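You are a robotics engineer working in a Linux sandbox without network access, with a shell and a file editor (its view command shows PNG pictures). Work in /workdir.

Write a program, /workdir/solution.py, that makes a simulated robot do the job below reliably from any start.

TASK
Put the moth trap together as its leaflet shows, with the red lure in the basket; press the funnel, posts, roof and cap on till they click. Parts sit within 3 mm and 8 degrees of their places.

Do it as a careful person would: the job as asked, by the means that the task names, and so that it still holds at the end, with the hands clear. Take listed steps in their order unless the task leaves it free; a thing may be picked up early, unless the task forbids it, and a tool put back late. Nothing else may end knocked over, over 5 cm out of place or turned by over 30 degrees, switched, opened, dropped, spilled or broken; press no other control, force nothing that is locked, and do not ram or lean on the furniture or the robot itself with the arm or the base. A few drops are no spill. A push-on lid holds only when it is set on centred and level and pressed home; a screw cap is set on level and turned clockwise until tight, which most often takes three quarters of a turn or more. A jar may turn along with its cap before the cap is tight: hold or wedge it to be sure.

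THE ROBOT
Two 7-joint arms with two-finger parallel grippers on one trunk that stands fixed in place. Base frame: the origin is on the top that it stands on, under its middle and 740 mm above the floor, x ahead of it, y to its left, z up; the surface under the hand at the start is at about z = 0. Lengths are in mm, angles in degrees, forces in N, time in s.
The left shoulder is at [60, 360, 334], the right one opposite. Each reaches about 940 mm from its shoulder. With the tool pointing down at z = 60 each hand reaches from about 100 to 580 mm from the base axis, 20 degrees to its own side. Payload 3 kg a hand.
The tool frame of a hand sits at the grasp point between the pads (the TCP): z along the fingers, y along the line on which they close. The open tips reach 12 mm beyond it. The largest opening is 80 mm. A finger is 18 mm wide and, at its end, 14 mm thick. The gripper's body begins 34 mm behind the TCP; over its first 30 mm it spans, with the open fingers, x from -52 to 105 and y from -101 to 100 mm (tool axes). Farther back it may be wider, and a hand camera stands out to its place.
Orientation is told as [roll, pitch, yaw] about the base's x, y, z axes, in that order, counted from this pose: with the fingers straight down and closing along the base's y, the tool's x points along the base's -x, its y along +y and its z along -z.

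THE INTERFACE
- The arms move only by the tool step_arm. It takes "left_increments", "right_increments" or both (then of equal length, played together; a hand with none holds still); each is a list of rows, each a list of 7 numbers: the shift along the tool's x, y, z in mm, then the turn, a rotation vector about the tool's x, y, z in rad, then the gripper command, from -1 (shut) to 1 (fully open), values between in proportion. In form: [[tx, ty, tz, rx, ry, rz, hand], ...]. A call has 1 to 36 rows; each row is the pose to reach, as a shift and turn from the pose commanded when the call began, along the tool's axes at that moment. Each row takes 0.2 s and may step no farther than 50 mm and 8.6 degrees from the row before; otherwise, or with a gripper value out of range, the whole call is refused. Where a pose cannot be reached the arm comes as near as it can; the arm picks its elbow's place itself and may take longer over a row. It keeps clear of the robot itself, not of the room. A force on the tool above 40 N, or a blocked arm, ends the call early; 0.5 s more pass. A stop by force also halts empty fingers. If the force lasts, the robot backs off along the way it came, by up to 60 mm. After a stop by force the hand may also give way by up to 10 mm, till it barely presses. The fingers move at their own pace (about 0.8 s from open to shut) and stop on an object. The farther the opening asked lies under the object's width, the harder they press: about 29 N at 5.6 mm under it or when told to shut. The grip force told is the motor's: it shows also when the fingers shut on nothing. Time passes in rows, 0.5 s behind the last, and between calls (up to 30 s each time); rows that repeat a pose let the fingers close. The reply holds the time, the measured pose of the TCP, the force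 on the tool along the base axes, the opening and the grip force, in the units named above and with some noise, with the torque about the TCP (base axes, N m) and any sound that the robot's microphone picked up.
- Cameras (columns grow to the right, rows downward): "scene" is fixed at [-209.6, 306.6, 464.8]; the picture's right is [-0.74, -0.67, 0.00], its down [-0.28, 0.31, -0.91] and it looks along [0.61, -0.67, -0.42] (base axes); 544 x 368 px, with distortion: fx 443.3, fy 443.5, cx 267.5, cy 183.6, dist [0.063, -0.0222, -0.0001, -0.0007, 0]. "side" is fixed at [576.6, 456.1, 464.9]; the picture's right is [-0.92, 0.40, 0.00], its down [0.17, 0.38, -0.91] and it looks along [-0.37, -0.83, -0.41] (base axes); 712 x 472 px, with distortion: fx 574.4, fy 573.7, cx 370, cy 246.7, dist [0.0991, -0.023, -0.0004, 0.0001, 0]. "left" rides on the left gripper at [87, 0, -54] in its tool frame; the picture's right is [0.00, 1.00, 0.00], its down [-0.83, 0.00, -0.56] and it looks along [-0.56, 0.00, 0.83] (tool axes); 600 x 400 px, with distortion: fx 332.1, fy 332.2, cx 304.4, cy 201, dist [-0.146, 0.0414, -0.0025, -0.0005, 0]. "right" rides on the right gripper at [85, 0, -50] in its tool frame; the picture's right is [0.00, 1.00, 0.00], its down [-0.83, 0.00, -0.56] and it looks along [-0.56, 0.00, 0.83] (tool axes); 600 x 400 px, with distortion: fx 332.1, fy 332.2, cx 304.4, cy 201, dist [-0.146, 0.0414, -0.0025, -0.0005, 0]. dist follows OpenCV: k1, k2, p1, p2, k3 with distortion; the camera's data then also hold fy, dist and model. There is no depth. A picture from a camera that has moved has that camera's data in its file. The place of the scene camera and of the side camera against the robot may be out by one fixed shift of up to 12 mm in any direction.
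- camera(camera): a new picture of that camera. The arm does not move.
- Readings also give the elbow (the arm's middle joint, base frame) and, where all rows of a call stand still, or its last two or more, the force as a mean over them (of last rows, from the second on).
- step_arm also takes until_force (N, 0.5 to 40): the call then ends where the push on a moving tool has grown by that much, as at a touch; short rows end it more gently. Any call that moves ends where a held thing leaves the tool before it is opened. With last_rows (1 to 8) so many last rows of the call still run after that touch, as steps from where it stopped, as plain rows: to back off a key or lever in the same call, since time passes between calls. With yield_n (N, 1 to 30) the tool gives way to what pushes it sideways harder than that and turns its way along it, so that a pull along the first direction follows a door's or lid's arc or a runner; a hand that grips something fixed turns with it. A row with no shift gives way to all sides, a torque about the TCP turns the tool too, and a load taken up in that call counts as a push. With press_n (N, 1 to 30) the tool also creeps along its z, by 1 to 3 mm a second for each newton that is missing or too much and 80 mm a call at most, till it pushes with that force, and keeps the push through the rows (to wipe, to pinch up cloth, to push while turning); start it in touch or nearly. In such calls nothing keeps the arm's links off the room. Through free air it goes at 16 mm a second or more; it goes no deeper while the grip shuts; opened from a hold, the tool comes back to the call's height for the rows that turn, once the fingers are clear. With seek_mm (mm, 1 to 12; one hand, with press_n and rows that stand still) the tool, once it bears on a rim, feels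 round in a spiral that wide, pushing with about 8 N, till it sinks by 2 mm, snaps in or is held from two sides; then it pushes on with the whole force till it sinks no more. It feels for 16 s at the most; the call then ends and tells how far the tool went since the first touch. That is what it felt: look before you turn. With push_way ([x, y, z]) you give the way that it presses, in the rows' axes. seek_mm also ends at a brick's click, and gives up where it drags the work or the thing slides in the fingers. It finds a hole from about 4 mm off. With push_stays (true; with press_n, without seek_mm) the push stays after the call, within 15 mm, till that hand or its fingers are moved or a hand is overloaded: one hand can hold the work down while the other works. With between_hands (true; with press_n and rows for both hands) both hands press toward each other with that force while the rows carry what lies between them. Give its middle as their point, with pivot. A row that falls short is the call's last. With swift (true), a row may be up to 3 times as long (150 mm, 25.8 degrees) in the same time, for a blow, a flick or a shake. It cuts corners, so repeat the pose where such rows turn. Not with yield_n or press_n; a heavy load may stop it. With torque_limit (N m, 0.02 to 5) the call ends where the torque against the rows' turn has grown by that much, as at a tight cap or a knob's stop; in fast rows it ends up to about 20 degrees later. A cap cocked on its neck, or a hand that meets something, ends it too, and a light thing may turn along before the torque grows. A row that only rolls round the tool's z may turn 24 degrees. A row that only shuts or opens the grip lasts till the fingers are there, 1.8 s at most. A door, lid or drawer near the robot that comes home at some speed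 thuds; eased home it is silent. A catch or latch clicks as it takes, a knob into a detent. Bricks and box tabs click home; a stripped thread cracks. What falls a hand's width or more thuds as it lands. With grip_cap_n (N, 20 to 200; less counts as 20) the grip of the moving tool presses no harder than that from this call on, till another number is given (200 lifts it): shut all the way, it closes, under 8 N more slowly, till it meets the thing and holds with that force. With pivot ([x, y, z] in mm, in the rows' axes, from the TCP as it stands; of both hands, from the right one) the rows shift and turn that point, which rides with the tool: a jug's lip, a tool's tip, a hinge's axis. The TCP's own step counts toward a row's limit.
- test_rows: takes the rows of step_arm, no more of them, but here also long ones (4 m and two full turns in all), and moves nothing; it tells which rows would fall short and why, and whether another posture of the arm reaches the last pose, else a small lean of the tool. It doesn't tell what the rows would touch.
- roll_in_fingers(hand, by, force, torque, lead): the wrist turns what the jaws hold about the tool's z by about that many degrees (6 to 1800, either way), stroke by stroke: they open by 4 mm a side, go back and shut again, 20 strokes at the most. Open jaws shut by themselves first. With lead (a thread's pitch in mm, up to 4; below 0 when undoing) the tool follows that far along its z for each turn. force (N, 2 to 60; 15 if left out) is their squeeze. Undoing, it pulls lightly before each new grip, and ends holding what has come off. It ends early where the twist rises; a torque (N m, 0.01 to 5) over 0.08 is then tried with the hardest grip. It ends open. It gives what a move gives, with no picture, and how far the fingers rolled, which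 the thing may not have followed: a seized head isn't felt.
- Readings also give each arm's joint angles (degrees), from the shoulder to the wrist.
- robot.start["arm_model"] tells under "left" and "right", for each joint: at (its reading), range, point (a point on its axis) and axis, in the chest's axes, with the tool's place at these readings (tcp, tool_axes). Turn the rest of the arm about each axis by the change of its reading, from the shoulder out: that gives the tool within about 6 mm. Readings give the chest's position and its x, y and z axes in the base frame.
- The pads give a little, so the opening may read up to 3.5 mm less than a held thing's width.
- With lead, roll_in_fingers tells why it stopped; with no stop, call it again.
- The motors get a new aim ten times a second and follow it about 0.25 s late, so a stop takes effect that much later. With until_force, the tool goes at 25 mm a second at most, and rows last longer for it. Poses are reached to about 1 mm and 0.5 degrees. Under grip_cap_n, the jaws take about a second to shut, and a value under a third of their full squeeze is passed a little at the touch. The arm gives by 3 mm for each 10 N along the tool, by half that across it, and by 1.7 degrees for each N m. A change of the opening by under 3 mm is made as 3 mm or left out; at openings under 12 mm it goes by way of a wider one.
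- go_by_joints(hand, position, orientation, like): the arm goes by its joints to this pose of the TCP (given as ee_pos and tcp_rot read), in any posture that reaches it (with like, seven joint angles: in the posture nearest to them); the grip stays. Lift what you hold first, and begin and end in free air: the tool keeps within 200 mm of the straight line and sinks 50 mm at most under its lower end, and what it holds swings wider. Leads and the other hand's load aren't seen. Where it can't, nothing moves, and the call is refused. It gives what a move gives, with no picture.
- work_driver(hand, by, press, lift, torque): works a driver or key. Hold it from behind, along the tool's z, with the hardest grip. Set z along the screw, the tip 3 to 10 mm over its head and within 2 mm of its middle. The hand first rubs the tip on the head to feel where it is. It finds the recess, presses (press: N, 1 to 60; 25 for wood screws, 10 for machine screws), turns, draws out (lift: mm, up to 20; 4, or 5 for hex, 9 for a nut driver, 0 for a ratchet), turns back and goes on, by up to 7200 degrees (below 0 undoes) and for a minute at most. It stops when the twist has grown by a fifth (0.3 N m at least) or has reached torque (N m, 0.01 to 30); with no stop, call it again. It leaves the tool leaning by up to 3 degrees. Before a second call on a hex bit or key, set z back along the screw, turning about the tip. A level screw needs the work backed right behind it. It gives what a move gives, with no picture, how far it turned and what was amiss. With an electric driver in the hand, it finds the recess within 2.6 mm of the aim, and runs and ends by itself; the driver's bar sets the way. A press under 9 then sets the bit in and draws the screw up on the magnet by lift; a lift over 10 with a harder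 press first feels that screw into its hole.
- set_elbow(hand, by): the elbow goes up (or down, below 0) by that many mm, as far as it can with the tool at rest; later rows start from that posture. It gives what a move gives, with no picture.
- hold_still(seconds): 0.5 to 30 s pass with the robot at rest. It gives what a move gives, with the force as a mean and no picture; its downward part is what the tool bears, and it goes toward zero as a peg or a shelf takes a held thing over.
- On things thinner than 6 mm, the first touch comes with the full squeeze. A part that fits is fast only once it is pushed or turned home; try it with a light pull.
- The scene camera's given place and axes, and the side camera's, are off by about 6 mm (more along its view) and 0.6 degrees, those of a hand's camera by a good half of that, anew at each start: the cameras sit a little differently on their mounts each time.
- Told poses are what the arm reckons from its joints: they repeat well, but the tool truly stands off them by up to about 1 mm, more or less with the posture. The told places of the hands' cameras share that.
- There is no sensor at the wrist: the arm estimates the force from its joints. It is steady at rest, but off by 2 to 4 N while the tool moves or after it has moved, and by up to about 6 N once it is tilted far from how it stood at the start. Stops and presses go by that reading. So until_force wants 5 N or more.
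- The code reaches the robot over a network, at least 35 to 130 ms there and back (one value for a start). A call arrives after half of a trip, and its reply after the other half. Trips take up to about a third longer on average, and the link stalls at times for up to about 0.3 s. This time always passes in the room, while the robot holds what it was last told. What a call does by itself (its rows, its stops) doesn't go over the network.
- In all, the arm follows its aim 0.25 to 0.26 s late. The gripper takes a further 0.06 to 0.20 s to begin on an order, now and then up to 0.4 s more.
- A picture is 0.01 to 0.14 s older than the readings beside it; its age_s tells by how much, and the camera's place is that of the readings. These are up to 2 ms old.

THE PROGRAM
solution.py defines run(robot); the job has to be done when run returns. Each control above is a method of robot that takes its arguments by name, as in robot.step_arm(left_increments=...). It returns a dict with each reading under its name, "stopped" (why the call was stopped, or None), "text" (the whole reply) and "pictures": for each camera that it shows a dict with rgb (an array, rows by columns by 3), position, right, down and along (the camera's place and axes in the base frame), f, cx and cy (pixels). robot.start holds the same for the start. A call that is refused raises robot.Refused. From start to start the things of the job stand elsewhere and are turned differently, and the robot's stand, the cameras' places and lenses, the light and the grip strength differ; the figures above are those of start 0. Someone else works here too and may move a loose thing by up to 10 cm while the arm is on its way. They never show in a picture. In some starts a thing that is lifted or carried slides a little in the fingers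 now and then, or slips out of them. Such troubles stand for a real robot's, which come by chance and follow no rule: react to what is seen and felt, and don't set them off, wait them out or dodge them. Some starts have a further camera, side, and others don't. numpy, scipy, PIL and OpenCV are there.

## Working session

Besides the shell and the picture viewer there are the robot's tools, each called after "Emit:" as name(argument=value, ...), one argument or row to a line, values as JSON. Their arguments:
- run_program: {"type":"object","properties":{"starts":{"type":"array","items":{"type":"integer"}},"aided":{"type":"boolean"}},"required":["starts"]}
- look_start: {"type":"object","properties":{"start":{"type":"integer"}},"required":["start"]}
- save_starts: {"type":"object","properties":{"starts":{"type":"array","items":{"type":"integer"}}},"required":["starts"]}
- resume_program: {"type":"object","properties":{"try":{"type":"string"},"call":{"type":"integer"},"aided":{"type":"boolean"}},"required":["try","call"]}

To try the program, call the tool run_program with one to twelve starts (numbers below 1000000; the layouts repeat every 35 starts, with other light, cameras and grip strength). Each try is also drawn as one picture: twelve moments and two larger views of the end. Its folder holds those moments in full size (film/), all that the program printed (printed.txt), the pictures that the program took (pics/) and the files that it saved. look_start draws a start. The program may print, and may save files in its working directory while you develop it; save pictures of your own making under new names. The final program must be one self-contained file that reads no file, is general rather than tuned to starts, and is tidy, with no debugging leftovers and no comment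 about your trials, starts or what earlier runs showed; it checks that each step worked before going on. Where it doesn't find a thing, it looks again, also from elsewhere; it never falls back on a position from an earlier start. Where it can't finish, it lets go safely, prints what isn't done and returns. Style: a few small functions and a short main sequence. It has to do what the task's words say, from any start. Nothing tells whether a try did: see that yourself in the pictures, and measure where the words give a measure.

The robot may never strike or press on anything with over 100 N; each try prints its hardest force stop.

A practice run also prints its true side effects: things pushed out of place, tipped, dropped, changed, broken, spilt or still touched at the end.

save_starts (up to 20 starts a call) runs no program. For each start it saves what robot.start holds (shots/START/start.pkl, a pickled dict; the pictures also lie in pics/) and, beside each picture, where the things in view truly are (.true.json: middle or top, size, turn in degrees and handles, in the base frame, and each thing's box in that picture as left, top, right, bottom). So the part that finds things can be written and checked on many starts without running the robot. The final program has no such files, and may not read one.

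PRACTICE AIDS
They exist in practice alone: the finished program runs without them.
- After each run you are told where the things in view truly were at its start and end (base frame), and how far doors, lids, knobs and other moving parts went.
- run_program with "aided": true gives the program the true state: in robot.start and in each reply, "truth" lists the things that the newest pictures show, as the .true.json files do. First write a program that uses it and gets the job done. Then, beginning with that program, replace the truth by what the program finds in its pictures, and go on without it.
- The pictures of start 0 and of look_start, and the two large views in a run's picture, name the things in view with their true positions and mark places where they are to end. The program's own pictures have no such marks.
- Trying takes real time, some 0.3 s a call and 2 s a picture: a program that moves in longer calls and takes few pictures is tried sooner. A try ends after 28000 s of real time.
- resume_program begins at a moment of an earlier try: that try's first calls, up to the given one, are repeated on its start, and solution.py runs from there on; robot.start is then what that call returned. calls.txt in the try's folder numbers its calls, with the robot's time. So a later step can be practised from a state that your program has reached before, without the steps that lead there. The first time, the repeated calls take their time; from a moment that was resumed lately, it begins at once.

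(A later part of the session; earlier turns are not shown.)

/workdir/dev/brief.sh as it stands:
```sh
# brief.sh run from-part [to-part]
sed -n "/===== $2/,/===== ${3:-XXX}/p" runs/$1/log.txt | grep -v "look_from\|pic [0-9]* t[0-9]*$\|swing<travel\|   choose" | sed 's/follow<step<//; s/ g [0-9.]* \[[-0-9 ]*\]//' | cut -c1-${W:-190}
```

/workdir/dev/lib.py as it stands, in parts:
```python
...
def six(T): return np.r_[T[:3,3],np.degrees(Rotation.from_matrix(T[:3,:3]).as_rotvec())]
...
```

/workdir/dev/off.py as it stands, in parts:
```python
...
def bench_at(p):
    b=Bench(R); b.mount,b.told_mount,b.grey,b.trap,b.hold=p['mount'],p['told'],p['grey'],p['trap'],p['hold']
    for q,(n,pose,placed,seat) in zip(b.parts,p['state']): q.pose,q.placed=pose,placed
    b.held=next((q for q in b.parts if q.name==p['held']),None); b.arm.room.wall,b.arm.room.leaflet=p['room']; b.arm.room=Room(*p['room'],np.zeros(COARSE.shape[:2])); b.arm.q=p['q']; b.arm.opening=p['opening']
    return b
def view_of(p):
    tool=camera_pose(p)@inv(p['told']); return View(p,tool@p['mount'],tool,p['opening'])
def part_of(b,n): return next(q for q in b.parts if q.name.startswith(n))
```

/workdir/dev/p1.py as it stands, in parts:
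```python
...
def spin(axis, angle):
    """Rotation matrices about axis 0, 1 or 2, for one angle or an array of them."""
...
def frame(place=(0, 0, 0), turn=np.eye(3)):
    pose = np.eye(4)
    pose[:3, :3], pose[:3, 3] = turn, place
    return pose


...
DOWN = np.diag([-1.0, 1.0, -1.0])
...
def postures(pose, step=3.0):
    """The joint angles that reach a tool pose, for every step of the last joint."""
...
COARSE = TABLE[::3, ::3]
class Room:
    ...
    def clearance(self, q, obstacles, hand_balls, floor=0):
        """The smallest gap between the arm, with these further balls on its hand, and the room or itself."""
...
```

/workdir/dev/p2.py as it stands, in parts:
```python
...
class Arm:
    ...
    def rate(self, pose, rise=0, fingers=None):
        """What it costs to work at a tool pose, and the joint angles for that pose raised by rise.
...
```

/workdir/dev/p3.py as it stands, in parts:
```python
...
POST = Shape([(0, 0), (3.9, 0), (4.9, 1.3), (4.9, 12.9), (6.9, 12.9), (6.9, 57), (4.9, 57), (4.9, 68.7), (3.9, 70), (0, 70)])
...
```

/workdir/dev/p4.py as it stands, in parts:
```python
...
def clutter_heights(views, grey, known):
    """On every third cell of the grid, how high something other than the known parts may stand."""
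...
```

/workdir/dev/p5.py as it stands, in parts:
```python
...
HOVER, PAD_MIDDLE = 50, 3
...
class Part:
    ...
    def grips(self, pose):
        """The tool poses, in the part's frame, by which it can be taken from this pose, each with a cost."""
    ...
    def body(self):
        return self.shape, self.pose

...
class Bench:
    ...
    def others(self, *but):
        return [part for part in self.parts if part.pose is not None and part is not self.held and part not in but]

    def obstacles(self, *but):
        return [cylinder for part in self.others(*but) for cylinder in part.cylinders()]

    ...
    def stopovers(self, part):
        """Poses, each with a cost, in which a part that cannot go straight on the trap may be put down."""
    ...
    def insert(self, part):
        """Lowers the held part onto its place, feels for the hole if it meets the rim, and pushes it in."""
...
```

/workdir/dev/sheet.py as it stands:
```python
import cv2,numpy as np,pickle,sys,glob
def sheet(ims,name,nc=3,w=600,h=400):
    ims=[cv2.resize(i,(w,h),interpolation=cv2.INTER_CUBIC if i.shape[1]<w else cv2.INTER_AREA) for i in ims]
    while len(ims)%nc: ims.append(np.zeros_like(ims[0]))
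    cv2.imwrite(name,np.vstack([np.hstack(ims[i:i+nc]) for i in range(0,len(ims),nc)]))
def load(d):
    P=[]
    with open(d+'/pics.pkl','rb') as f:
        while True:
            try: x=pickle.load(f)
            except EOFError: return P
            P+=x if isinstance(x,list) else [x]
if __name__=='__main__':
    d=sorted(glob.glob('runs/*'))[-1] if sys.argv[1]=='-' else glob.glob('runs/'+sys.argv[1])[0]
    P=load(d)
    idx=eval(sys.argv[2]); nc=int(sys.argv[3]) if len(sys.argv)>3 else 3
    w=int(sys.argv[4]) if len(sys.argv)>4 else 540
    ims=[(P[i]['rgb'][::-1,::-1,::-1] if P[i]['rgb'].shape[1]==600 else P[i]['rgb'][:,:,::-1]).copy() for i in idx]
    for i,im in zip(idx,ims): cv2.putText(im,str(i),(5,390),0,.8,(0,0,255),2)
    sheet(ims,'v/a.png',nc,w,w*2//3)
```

```bash
cd /workdir; sh dev/brief.sh 017_start144 "second post" roof | head -60; cat dev/off.py dev/lib.py dev/t12.py
```

```text
===== second post
   141.5 open_to [329.  -94.7 182.7] [  0.  -24.  117.7] F [-2.8 -1.2 -2.4] o 35.9
   plan 16.0 [  0.9  -0.9  52.6  28.2 -11.7 132.6] [  30.   -5.  -16.  164.   32.   38. -149.] False
   close second post 0.5 [ 0.9 -0.   0.   0.   0.  -0.1]
   147.9 close_in [ 341.1 -250.2   74.9] [ -0.2 -24.2 135.1] F [-2.4 -0.1 -3.1] o 35.9
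   close second post 0.45 [ 0.4  0.   0.   0.   0.  -0.1]
   150.1 close_in [ 340.8 -251.2   57.2] [ -0.2 -24.2 135.1] F [-3.1 -0.1 -3.1] o 35.9
   151.3 open_to [ 340.7 -251.2   57.2] [ -0.2 -24.2 135.1] F [-3.1 -0.1 -3. ] o 12.9
   gripped 0.37 [ 0.8 -0.6 -0.6  0.2 -0.3 -0.1] 0.37 [ 0.9 -0.7 -0.6  0.3 -0.2  0.6]
   153.9 take [ 340.3 -251.   107. ] [ -0.2 -24.2 135.1] F [-2.3 -0.7 -0.8] o 12.9
DROP second post [-11.3  30.7 103.5]
   156.0 dropping<mount_part<persist [ 329.2 -219.8  211.2] [ -0.2 -24.  135. ] F [-1.  -2.1 -2.2] o 28.1 heard: thud
   157.6 dropping [ 329.4 -220.   210.9] [ -0.2 -24.1 135. ] F [-0.9 -2.1 -2.4] o 28.1
   158.7 open_to [ 329.4 -220.   210.9] [ -0.2 -24.1 135. ] F [-0.9 -2.1 -2.3] o 35.9
   160.3 rise [ 329.1 -219.5  261.1] [ -0.2 -24.  135.1] F [-3.5 -1.4 -1.7] o 35.9
   161.2 open_to [ 329.1 -219.5  260.8] [ -0.2 -24.1 135. ] F [-3.5 -1.3 -1.6] o 35.9
   spot second post 1 [(0.06, 337, -184, 39, 0)]
   spot second post 7 [(0.5, 333, -194, 7, 90), (0.35, 332, -178, 39, 0), (0.11, 328, -154, 95, 90)]
   plan inf
   plan inf
   spot second post 1 [(0.19, 335, -226, 7, 90), (0.12, 327, -215, 39, 0), (0.12, 327, -214, 39, 0), (0.01, 317, -167, 95, 90), (-0.0, 503, -242, 39, 0)]
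   spot second post 7 [(0.44, 333, -194, 7, 90), (0.38, 336, -195, 39, 0), (0.08, 317, -179, 95, 90), (0.07, 333, -162, 95, 90)]
   plan inf
   plan inf
   spot second post 1 [(0.34, 331, -200, 39, 0), (0.32, 335, -221, 39, 0), (0.31, 334, -194, 7, 90)]
   plan 54.0 [  -0.3   -1.2   52.6   22.    16.8 -103.3] [  19.    8.  -18.  167.  -84.  -25. -167.] False
     pic 44 t238 second post d=[  4.3   6.  -32.4] tilt 90/0
   examine [(0, 0.27), (0, 0.28), (90, 0.48)] lean 89 0.48
   close second post 0.48 [  5.4 -28.8   2.9 -70.3  68.6  70.3]
   plan inf
   plan inf
   spot second post 1 [(0.26, 336, -194, 7, 90), (0.24, 340, -182, 39, 0), (0.01, 339, -141, 95, 90)]
   spot second post 7 [(0.31, 332, -193, 39, 0), (0.3, 336, -194, 7, 90), (0.02, 328, -156, 95, 90)]
   plan 42.0 [  0.6  -1.1  52.6  12.6  21.8 -59.1] [ 30.  -6.  -2. 166.  56.  29.  43.] False
     pic 52 t275 second post d=[  3.2  -1.  -32.4] tilt 90/0
   examine [(0, 0.26), (0, 0.25), (90, 0.56)] lean 89 0.56
   close second post 0.56 [ -0.8  34.7   2.9  64.9  72.  -64.9]
   plan inf
   plan inf
   spot second post 1 [(0.21, 327, -186, 39, 0), (0.08, 337, -194, 7, 90), (0.05, 318, -163, 95, 90)]
   spot second post 7 [(0.35, 332, -176, 39, 0), (0.26, 334, -194, 7, 90), (0.09, 316, -163, 95, 90)]
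   plan 28.0 [  0.6  -1.1  52.6  12.6  21.8 -59.1] [ 63.  -4. -35. 163.  42.  33.  40.] False
     pic 60 t302 second post d=[  2.5 -18.6 -32.4] tilt 90/0
   examine [(0, 0.26), (0, 0.26), (90, 0.39)] lean 88 0.4
   close second post 0.39 [  2.5  27.8   2.9  73.2  66.7 -73.2]
   plan inf
   plan inf
# rebuild a Bench from a logged picture
from lib import *
import lib,pickle
lib.TRACE=lambda *a:None
class R: start=pickle.load(open('/workdir/shots/0/start.pkl','rb'))
def bench_at(p):
    b=Bench(R); b.mount,b.told_mount,b.grey,b.trap,b.hold=p['mount'],p['told'],p['grey'],p['trap'],p['hold']
    for q,(n,pose,placed,seat) in zip(b.parts,p['state']): q.pose,q.placed=pose,placed
    b.held=next((q for q in b.parts if q.name==p['held']),None); b.arm.room.wall,b.arm.room.leaflet=p['room']; b.arm.room=Room(*p['room'],np.zeros(COARSE.shape[:2])); b.arm.q=p['q']; b.arm.opening=p['opening']
    return b
def view_of(p):
    tool=camera_pose(p)@inv(p['told']); return View(p,tool@p['mount'],tool,p['opening'])
def part_of(b,n): return next(q for q in b.parts if q.name.startswith(n))
# offline access to the final-style parts
import sys,glob,time; sys.path.insert(0,'/workdir/dev')
from sheet import sheet,load
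import os
LOG=print
for _f in ('p1','p2','p3','p4','p5'):
    if os.path.exists('/workdir/dev/%s.py'%_f): exec(compile(open('/workdir/dev/%s.py'%_f).read(),_f,'exec'))
np.set_printoptions(suppress=True,precision=2,linewidth=170)
inv=np.linalg.inv
SH={'trap bucket':BUCKET,'trap funnel':FUNNEL,'trap roof':ROOF,'lure basket':BASKET,'red lure':LURE,'roof post':POST,'basket cap':CAP}
def tpose(t): return frame([*t['centre'][:2],np.mean(t['foot_top_z'])-SH[t['name']].height/2-.4*(t['name']!='roof post')],spin(2,t['yaw']))
def six(T): return np.r_[T[:3,3],np.degrees(Rotation.from_matrix(T[:3,:3]).as_rotvec())]
def getmount(P):
    for p in P:
        if 'tool' not in p: p['tool']=tool_pose(p['ee'],*p['rpy'][::-1])
        p.setdefault('opening',80)
    M=np.array([inv(p['tool'])@camera_pose(p) for p in P]); return frame(np.median(M[:,:3,3],0),Rotation.from_matrix(M[:,:3,:3]).mean().as_matrix())
def mkview(p,M,C=np.eye(4)):
    tool=camera_pose(p)@inv(M); return View(p,tool@C@M,tool,p['opening'])
def fingercal(p,M,sp=(3,3,3,.15,.15,.15)):
    v=mkview(p,M); T,q=fit(v,[(Fingers(p['opening']),np.eye(4))],v.tool,sp,None); return inv(T)@v.tool,q
def overlay(v,bodies,size=400,pad=.6):
    U=[]
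    for s,T in bodies:
        P=carry(T,s.edges(carry(inv(T),v.eye[:3,3]))[0]); U.append(v.project(P[v.shows(P,[(Fingers(v.opening),v.tool)]+bodies if isinstance(s,Shape) else [])]))
    u=np.concatenate(U)
    if len(u)<2: u=np.array([[0,0],[600,400.]])
    c=(u.min(0)+u.max(0))/2; k=size/2/max(20,(u.max(0)-u.min(0)).max()*pad); h=size/2
    im=cv2.warpAffine(v.picture['rgb'][:,:,::-1],np.array([[-k,0,h+k*c[0]],[0,-k,h+k*c[1]]]),(size,size),flags=cv2.INTER_CUBIC); im=np.clip(255*(im/max(1,im.max()))**.6,0,255).astype(np.uint8)
    for a in (h-k*(u-c)).round().astype(int): cv2.circle(im,tuple(map(int,a)),1,(255,0,0),-1)
    return im
# offline planning study: python3 dev/t12.py mode layouts
from lib import *
import lib,re,pickle
lib.TRACE=lambda *a:None; lib.LOG=lambda *a:None
class R: start=pickle.load(open('shots/0/start.pkl','rb'))
def layouts():
    for blk in open('truth_all.txt').read().split('== ')[1:]:
        P={}
        for l in blk.split('\n')[1:]:
            m=re.match(r'\s+(.*?) \[(.*?)\] \[.*?\] ([-\d.]+)',l)
            if m: P.setdefault(m.group(1),[]).append((np.array(eval(m.group(2)),float),float(m.group(3))))
        yield int(blk.split()[0]),P
TN={'bucket':'trap bucket','funnel':'trap funnel','roof':'trap roof','basket':'lure basket','red lure':'red lure','first post':'roof post','second post':'roof post','cap':'basket cap'}
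def bench_of(P):
    b=Bench(R); posts=sorted(P['roof post'],key=lambda p:-p[0][0]); px,py=posts[1][0][:2]
    for q in b.parts:
        c,y=posts[q.name=='second post'] if q.shape is POST else P[TN[q.name]][0]
        q.pose=frame((c[0],c[1],4*(q.shape is POST)),spin(2,y))
    x,y,_=np.moveaxis(COARSE,2,0); H=np.zeros(x.shape)
    H[(np.abs(x-(px+66))<55)&(np.abs(y-(py+435))<28)]=50; H[np.hypot(x-px-41,y-py-435)<28]=120; H[np.hypot(x-px-66,y-py-620)<62]=210; H[(np.abs(x-px-26)<42)&(np.abs(y-py)<18)]=20
    b.arm.room=Room(py-285,px+233,H); b.arm.q=np.array([30.,0,0,140,0,45,0]); return b
if __name__=='__main__':
  for n,P in layouts():
    if len(sys.argv)>2 and n not in eval(sys.argv[2]): continue
    t0=time.time(); b=bench_of(P); bk=b.parts[0]; old=bk.pose[:3,3].copy(); out=[]
    site=b.site(bk)
    if np.linalg.norm(site[:3,3]-old)>12:
        c,g,q,_=b.plan_grip(bk,bk.pose,[(site,0)]); out.append('buc %.0f%s'%(c,'NONE' if q is None else 'F'*int(abs(q[4])>90))); bk.pose=site
    bk.placed=True; b.set_trap(bk.pose)
    for part in b.parts[1:]:
        b.arm.opening=part.opening
        c,g,q,_=b.plan_grip(part,part.pose,[])
        out.append('%s %s'%(part.name[:3],'NONE' if q is None else '%3.0f p%-2.0f%s'%(c,180-tilt_of(g),'F' if abs(q[4])>90 else ' ')))
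        part.placed=True; b.set_trap(b.trap)
    print('%2d'%n,old[:2].astype(int),'->',bk.pose[:2,3].astype(int),'|'.join(out),'%.0fs'%(time.time()-t0),flush=True)
```

```bash
cd /workdir; python3 dev/sheet.py "017_start142" "[29,30,37,43]" 2 600; python3 - <<'E'
import sys; sys.path.insert(0,'dev')
from sheet import load
import glob
P=load(glob.glob('runs/017_start142')[0]) if True else None
for t in P[30]['truth']: print(t['name'],t['centre'],t.get('tilt'),t.get('yaw'))
for s in P[30]['state']: print(s[0],None if s[1] is None else s[1][:3,3].round())
E
```

```text
trap bucket [387.0, -376.0, 43.0] 0 -27.0
lure basket [144.0, -461.0, 22.0] 0 -30.0
red lure [280.0, -467.0, 16.0] 0 -21.0
trap funnel [387.0, -376.0, 81.0] 0 148.0
roof post [224.0, -245.0, 7.0] 90 131.0
roof post [290.0, -300.0, 39.0] 0 -90.0
trap roof [379.0, -26.0, 9.0] 0 -89.0
basket cap [200.0, -231.0, 13.0] 0 -13.0
dosing cup [304.0, 320.0, 185.0] 0 -90.0
leaflet [565.0, -200.0, 133.0] 0 -90.0
lock ring [304.0, 320.0, 159.0] 0 -90.0
cracked barrel [279.0, 135.0, 58.0] 0 -90.0
hand sprayer [304.0, 319.0, 79.0] 0 -90.0
leaflet [563.0, 320.0, 133.0] 0 -90.0
bucket [ 387. -375.    0.]
funnel [ 387. -375.   59.]
first post [ 199. -268.    7.]
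second post [ 292. -300.    4.]
roof [379. -23.   0.]
basket [ 146. -460.    0.]
red lure [ 282. -465.    0.]
cap [ 202. -232.    0.]
```

View /workdir/v/a.png

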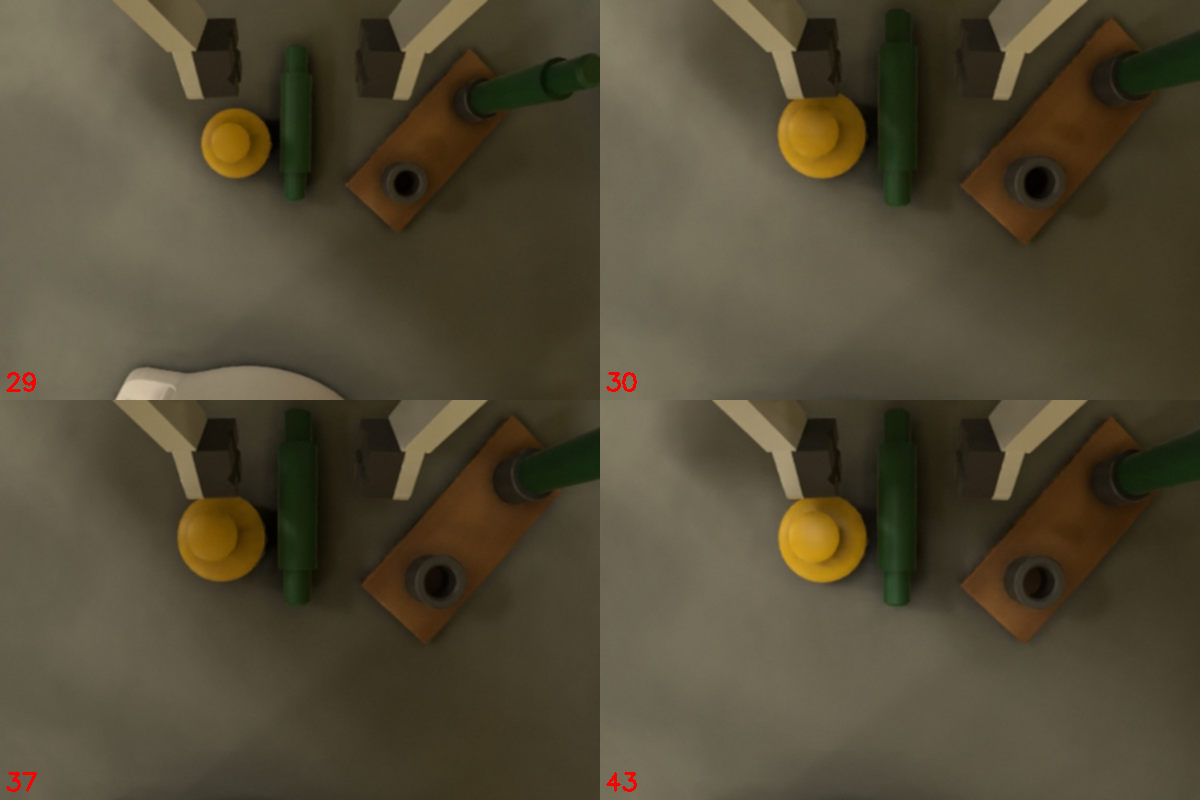

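```bash
cd /workdir
cat > dev/t21.py <<'E'
from off import *
import lib
P=load('/workdir/runs/017_start144'); p=P[53]; b=bench_at(p); part=part_of(b,'second')
for t in p['truth']: print(t['name'],t['centre'],t.get('tilt'),t.get('yaw'))
print(part.pose, b.trap[:3,3])
part.fallen=True
b.arm.opening=36
stops=b.stopovers(part); print(len(stops),[round(s[1]) for s in stops], stops[0][0][:3,3])
for pose in (part.pose, part.pose@frame((0,0,70),spin(1,180))):
  for g,e in part.grips(pose):
    T=pose@g; low=postures(T)
    if not len(low): print('noik',six(g@frame(turn=DOWN))); continue
    gap=b.arm.room.clearance(low,b.obstacles(),[]); 
    print(six(g@frame(turn=DOWN)),T[:3,3],'z',T[:3,2],'x',T[:3,0],len(low),gap.max().round(),b.arm.rate(T,HOVER,(36,b.obstacles(part)))[0])
E
cd dev; python3 t21.py
```

```text
trap bucket [291.0, -115.0, 43.0] 0 -72.0
lure basket [454.0, -420.0, 22.0] 0 123.0
red lure [438.0, -266.0, 16.0] 0 61.0
trap funnel [291.0, -115.0, 81.0] 0 -151.0
roof post [331.0, -93.0, 124.0] 0 -26.0
roof post [335.0, -194.0, 7.0] 90 179.0
trap roof [427.0, 3.0, 9.0] 0 -97.0
basket cap [248.0, -427.0, 13.0] 0 -157.0
leaflet [615.0, -150.0, 133.0] 0 -90.0
dosing cup [354.0, 370.0, 185.0] 0 -90.0
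cracked barrel [329.0, 185.0, 58.0] 0 -90.0
hand sprayer [354.0, 369.0, 79.0] 0 -90.0
leaflet [613.0, 370.0, 133.0] 0 -90.0
None [ 290.46 -115.7     0.  ]Traceback (most recent call last):
  File "/workdir/dev/t21.py", line 8, in <module>
    stops=b.stopovers(part); print(len(stops),[round(s[1]) for s in stops], stops[0][0][:3,3])
  File "p5", line 345, in stopovers
  File "p1", line 55, in tilt_of
TypeError: 'NoneType' object is not subscriptable
```

```bash
cd /workdir/dev; sed -i 's/^print(part.pose, b.trap\[:3,3\])/part.pose=frame((335,-194,0),spin(2,89))@part.rest(90)/' t21.py; python3 t21.py | tail -42; cd ..; python3 dev/sheet.py "017_start144" "[44,52]" 2 600
```

```text
trap bucket [291.0, -115.0, 43.0] 0 -72.0
lure basket [454.0, -420.0, 22.0] 0 123.0
red lure [438.0, -266.0, 16.0] 0 61.0
trap funnel [291.0, -115.0, 81.0] 0 -151.0
roof post [331.0, -93.0, 124.0] 0 -26.0
roof post [335.0, -194.0, 7.0] 90 179.0
trap roof [427.0, 3.0, 9.0] 0 -97.0
basket cap [248.0, -427.0, 13.0] 0 -157.0
leaflet [615.0, -150.0, 133.0] 0 -90.0
dosing cup [354.0, 370.0, 185.0] 0 -90.0
cracked barrel [329.0, 185.0, 58.0] 0 -90.0
hand sprayer [354.0, 369.0, 79.0] 0 -90.0
leaflet [613.0, 370.0, 133.0] 0 -90.0Traceback (most recent call last):
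  File "/workdir/dev/t21.py", line 8, in <module>
    stops=b.stopovers(part); print(len(stops),[round(s[1]) for s in stops], stops[0][0][:3,3])
                                               ~~~~~^^^^^^
OverflowError: cannot convert float infinity to integer
```

View /workdir/v/a.png

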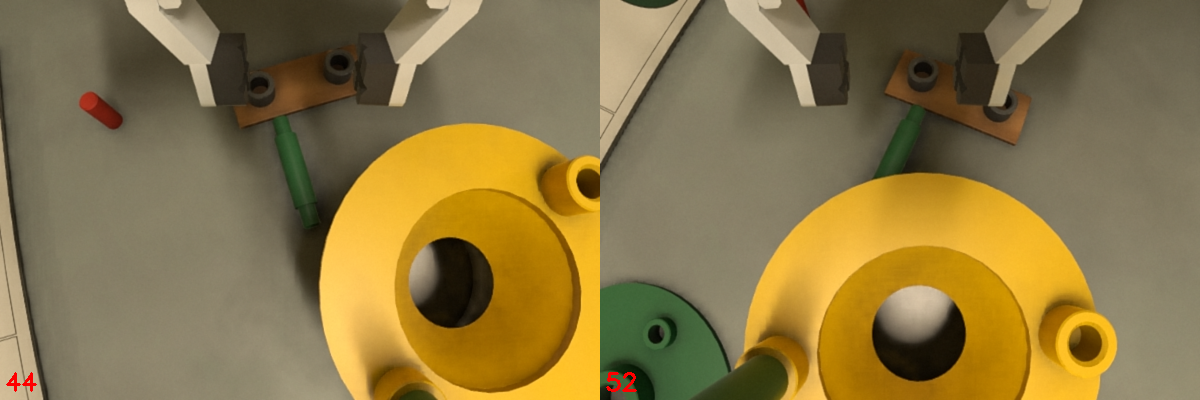

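```bash
cd /workdir/dev; sed -i 's/\[round(s\[1\]) for s in stops\]/np.round([s[1] for s in stops])/' t21.py; python3 t21.py | tail -n +15
```

```text
[  -8.93    0.     -1.45    0.   -144.      0.  ] [ 334.36 -230.44   15.83] z [ 0.01  0.81 -0.59] x [-0.01 -0.59 -0.81] 172 -44.0 inf
[  -9.54    0.     -1.12    0.   -132.      0.  ] [ 334.37 -230.12   16.44] z [ 0.01  0.67 -0.74] x [-0.01 -0.74 -0.67] 205 -23.0 inf
[  -9.49    0.     -0.33   -0.   -120.      0.  ] [ 334.38 -229.32   16.39] z [ 0.01  0.5  -0.87] x [-0.02 -0.87 -0.5 ] 219 -1.0 89.07534806122116
[  -8.79    0.      0.91    0.   -108.      0.  ] [ 334.41 -228.08   15.69] z [ 0.01  0.31 -0.95] x [-0.02 -0.95 -0.31] 198 20.0 34.058745964440476
[ -7.48   0.    42.55   0.   -96.     0.  ] [ 335.13 -186.45   14.38] z [ 0.    0.1  -0.99] x [-0.02 -0.99 -0.1 ] 125 -18.0 inf
[ -7.48   0.    45.06  -0.   -84.     0.  ] [ 335.18 -183.94   14.38] z [-0.   -0.1  -0.99] x [-0.02 -0.99  0.1 ] 116 -28.0 inf
[ -8.79   0.    46.11  -0.   -72.    -0.  ] [ 335.19 -182.89   15.69] z [-0.01 -0.31 -0.95] x [-0.02 -0.95  0.31] 77 -33.0 inf
[ -9.49   0.    46.97  -0.   -60.    -0.  ] [ 335.21 -182.03   16.39] z [-0.01 -0.5  -0.87] x [-0.02 -0.87  0.5 ] 62 -43.0 inf
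[ -9.54   0.    47.6   -0.   -48.     0.  ] [ 335.22 -181.4    16.44] z [-0.01 -0.67 -0.74] x [-0.01 -0.74  0.67] 58 -53.0 inf
[ -8.93   0.    47.98  -0.   -36.    -0.  ] [ 335.23 -181.02   15.83] z [-0.01 -0.81 -0.59] x [-0.01 -0.59  0.81] 58 -62.0 inf
[ -8.93   0.    47.98 -55.62   0.   171.19] [ 335.23 -181.02   15.83] z [-0.01 -0.81 -0.59] x [ 0.01  0.59 -0.81] 34 -62.0 inf
[ -9.54   0.    47.6  -73.21   0.   164.44] [ 335.22 -181.4    16.44] z [-0.01 -0.67 -0.74] x [ 0.01  0.74 -0.67] 34 -53.0 inf
[ -9.49   0.    46.97 -90.     0.   155.88] [ 335.21 -182.03   16.39] z [-0.01 -0.5  -0.87] x [ 0.02  0.87 -0.5 ] 38 -43.0 inf
[  -8.79    0.     46.11 -105.8     0.    145.62] [ 335.19 -182.89   15.69] z [-0.01 -0.31 -0.95] x [ 0.02  0.95 -0.31] 53 -32.0 inf
[  -7.48    0.     45.06 -120.44    0.    133.77] [ 335.18 -183.94   14.38] z [-0.   -0.1  -0.99] x [ 0.02  0.99 -0.1 ] 106 -30.0 inf
[  -7.48    0.     42.55 -133.77    0.    120.44] [ 335.13 -186.45   14.38] z [ 0.    0.1  -0.99] x [0.02 0.99 0.1 ] 118 -35.0 inf
[  -8.79    0.      0.91 -145.62    0.    105.8 ] [ 334.41 -228.08   15.69] z [ 0.01  0.31 -0.95] x [0.02 0.95 0.31] 206 -16.0 inf
[  -9.49    0.     -0.33 -155.88    0.     90.  ] [ 334.38 -229.32   16.39] z [ 0.01  0.5  -0.87] x [0.02 0.87 0.5 ] 215 1.0 97.465000970999
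[  -9.54    0.     -1.12 -164.44    0.     73.21] [ 334.37 -230.12   16.44] z [ 0.01  0.67 -0.74] x [0.01 0.74 0.67] 209 10.0 50.48656730665199
[  -8.93    0.     -1.45 -171.19    0.     55.62] [ 334.36 -230.44   15.83] z [ 0.01  0.81 -0.59] x [0.01 0.59 0.81] 182 4.0 inf
[ 8.93  0.   47.98  0.   36.   -0.  ] [ 334.77 -206.98   15.83] z [ 0.01  0.81 -0.59] x [-0.01 -0.59 -0.81] 183 -44.0 inf
[ 9.54  0.   47.6   0.   48.    0.  ] [ 334.78 -206.6    16.44] z [ 0.01  0.67 -0.74] x [-0.01 -0.74 -0.67] 235 -23.0 inf
[ 9.49  0.   46.97  0.   60.   -0.  ] [ 334.79 -205.97   16.39] z [ 0.01  0.5  -0.87] x [-0.02 -0.87 -0.5 ] 210 -1.0 83.08032684354782
[ 8.79  0.   46.11  0.   72.   -0.  ] [ 334.81 -205.11   15.69] z [ 0.01  0.31 -0.95] x [-0.02 -0.95 -0.31] 188 8.0 52.73948865428034
[ 7.48  0.   45.06  0.   84.   -0.  ] [ 334.82 -204.06   14.38] z [ 0.    0.1  -0.99] x [-0.02 -0.99 -0.1 ] 128 -6.0 inf
[ 7.48  0.   42.55  0.   96.    0.  ] [ 334.87 -201.55   14.38] z [-0.   -0.1  -0.99] x [-0.02 -0.99  0.1 ] 121 -18.0 inf
[  8.79   0.     0.91  -0.   108.     0.  ] [ 335.59 -159.92   15.69] z [-0.01 -0.31 -0.95] x [-0.02 -0.95  0.31] 63 -55.0 inf
[  9.49   0.    -0.33   0.   120.     0.  ] [ 335.62 -158.68   16.39] z [-0.01 -0.5  -0.87] x [-0.02 -0.87  0.5 ] 59 -59.0 inf
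[  9.54   0.    -1.12   0.   132.     0.  ] [ 335.63 -157.88   16.44] z [-0.01 -0.67 -0.74] x [-0.01 -0.74  0.67] 62 -66.0 inf
[  8.93   0.    -1.45   0.   144.     0.  ] [ 335.64 -157.56   15.83] z [-0.01 -0.81 -0.59] x [-0.01 -0.59  0.81] 56 -75.0 inf
[  8.93   0.    -1.45 171.19  -0.    55.62] [ 335.64 -157.56   15.83] z [-0.01 -0.81 -0.59] x [ 0.01  0.59 -0.81] 32 -75.0 inf
[  9.54   0.    -1.12 164.44  -0.    73.21] [ 335.63 -157.88   16.44] z [-0.01 -0.67 -0.74] x [ 0.01  0.74 -0.67] 38 -66.0 inf
[  9.49   0.    -0.33 155.88  -0.    90.  ] [ 335.62 -158.68   16.39] z [-0.01 -0.5  -0.87] x [ 0.02  0.87 -0.5 ] 35 -59.0 inf
[  8.79   0.     0.91 145.62  -0.   105.8 ] [ 335.59 -159.92   15.69] z [-0.01 -0.31 -0.95] x [ 0.02  0.95 -0.31] 39 -55.0 inf
[  7.48   0.    42.55 133.77  -0.   120.44] [ 334.87 -201.55   14.38] z [-0.   -0.1  -0.99] x [ 0.02  0.99 -0.1 ] 112 -35.0 inf
[  7.48   0.    45.06 120.44  -0.   133.77] [ 334.82 -204.06   14.38] z [ 0.    0.1  -0.99] x [0.02 0.99 0.1 ] 122 -36.0 inf
[  8.79   0.    46.11 105.8   -0.   145.62] [ 334.81 -205.11   15.69] z [ 0.01  0.31 -0.95] x [0.02 0.95 0.31] 194 -27.0 inf
[  9.49   0.    46.97  90.    -0.   155.88] [ 334.79 -205.97   16.39] z [ 0.01  0.5  -0.87] x [0.02 0.87 0.5 ] 211 -13.0 inf
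[  9.54   0.    47.6   73.21  -0.   164.44] [ 334.78 -206.6    16.44] z [ 0.01  0.67 -0.74] x [0.01 0.74 0.67] 226 3.0 73.86314837783576
[  8.93   0.    47.98  55.62  -0.   171.19] [ 334.77 -206.98   15.83] z [ 0.01  0.81 -0.59] x [0.01 0.59 0.81] 197 4.0 86.31026863652475
```

```bash
cd /workdir/dev; cat > t22.py <<'E'
from off import *
import lib
for run in sys.argv[1:]:
    P=load('/workdir/runs/'+run); S=[p for p in P[:6] if 'look_round' in p['tag']]; p=P[len(S)]
    b=bench_at(p); views=[view_of(dict(s,mount=p['mount'])) for s in S]
    H=clutter_heights(views,b.grey,[q.body() for q in b.others()])
    c=np.mean([q.pose[:2,3] for q in b.parts if q.shape is POST],0); i,j=np.int32((c-COARSE[0,0,:2])/9+.5)
    print(run,c,[q.pose[:2,3].round() for q in b.parts if q.shape is POST]); print(H[i-8:i+9,j-7:j+8].astype(int))
E
python3 t22.py 017_start144 017_start142 017_start140
```

```text
017_start144 [ 312.79 -250.49] [array([ 287., -250.]), array([ 339., -251.])]
[[ 0  0  0  0  0  0  0  0  0  0  0  0  0  0  0]
 [ 0  0  0  0  0  0  0  0  0  0  0  0  0  0  0]
 [ 0  0  0  0  0  0  0  0  0  0  0  0  0  0  0]
 [ 0  0  0  0  0  0  0  0  0  0  0  0  0  0  0]
 [ 0  0  0  0  0  0  0  0  0  0  0  0  0  0  0]
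 [ 0  0  0  0  0  0  0  0  0 40 40 40 40  0  0]
 [ 0  0  0  0  0  0 30 40 50 70 70 70 40  0  0]
 [ 0  0  0  0  0  0 30 40 50 70 70 70 40  0  0]
 [ 0  0  0  0  0  0 30 40 50 70 70 70  0  0  0]
 [ 0  0  0  0  0  0 30 40 50 70 70 70  0  0  0]
 [ 0  0  0  0  0  0  0  0 50 70 70 70  0  0  0]
 [ 0  0  0  0  0  0  0  0  0  0  0  0  0  0  0]
 [ 0  0  0  0  0  0  0  0  0  0  0  0  0  0  0]
 [ 0  0  0  0  0  0  0  0  0  0  0  0  0  0  0]
 [ 0  0  0  0  0  0  0  0  0  0  0  0  0  0  0]
 [ 0  0  0  0  0  0  0  0  0  0  0  0  0  0  0]
 [ 0  0  0  0  0  0  0  0  0  0  0  0  0  0  0]]
017_start142 [ 266.7 -298.3] [array([ 241., -297.]), array([ 292., -300.])]
[[ 0  0  0  0  0  0  0  0  0  0  0  0  0  0  0]
 [ 0  0  0  0  0  0  0  0  0  0  0  0  0  0  0]
 [ 0  0  0  0  0  0  0  0  0  0  0  0  0  0  0]
 [ 0  0  0  0  0  0  0  0  0  0  0  0  0  0  0]
 [ 0  0  0  0  0  0  0  0  0  0  0  0  0  0  0]
 [ 0  0  0  0  0  0  0  0  0  0  0  0  0  0  0]
 [ 0  0  0  0  0 10 20 20 20  0  0  0  0  0  0]
 [ 0  0  0  0  0 10 20 20 20  0  0  0  0  0  0]
 [ 0  0  0  0  0 10 20 20 20  0  0  0  0  0  0]
 [ 0  0  0  0  0  0  0  0  0  0  0  0  0  0  0]
 [ 0  0  0  0  0  0  0  0  0  0  0  0  0  0  0]
 [ 0  0  0  0  0  0  0  0  0  0  0  0  0  0  0]
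 [ 0  0  0  0  0  0  0  0  0  0  0  0  0  0  0]
 [ 0  0  0  0  0  0  0  0  0  0  0  0  0  0  0]
 [ 0  0  0  0  0  0  0  0  0  0  0  0  0  0  0]
 [ 0  0  0  0  0  0  0  0  0  0  0  0  0  0  0]
 [ 0  0  0  0  0  0  0  0  0  0  0  0  0  0  0]]
017_start140 [ 313.24 -300.34] [array([ 287., -300.]), array([ 339., -301.])]
[[ 0  0  0  0  0  0  0  0  0  0  0  0  0  0  0]
 [ 0  0  0  0  0  0  0  0  0  0  0  0  0  0  0]
 [ 0  0  0  0  0  0  0  0  0  0  0  0  0  0  0]
 [ 0  0  0  0  0  0  0  0  0  0  0  0  0  0  0]
 [ 0  0  0  0  0  0  0  0  0  0  0  0  0  0  0]
 [ 0  0  0  0  0  0  0  0  0  0  0  0  0  0  0]
 [ 0  0  0  0  0 20 30 30 30  0  0  0  0  0  0]
 [ 0  0  0  0  0 20 30 30 30  0  0  0  0  0  0]
 [ 0  0  0  0  0 20 30 30 30  0  0  0  0  0  0]
 [ 0  0  0  0  0 20 30 30 30  0  0  0  0  0  0]
 [ 0  0  0  0  0  0  0  0  0  0  0  0  0  0  0]
 [ 0  0  0  0  0  0  0  0  0  0  0  0  0  0  0]
 [ 0  0  0  0  0  0  0  0  0  0  0  0  0  0  0]
 [ 0  0  0  0  0  0  0  0  0  0  0  0  0  0  0]
 [ 0  0  0  0  0  0  0  0  0  0  0  0  0  0  0]
 [ 0  0  0  0  0  0  0  0  0  0  0  0  0  0  0]
 [ 0  0  0  0  0  0  0  0  0  0  0  0  0  0  0]]
```

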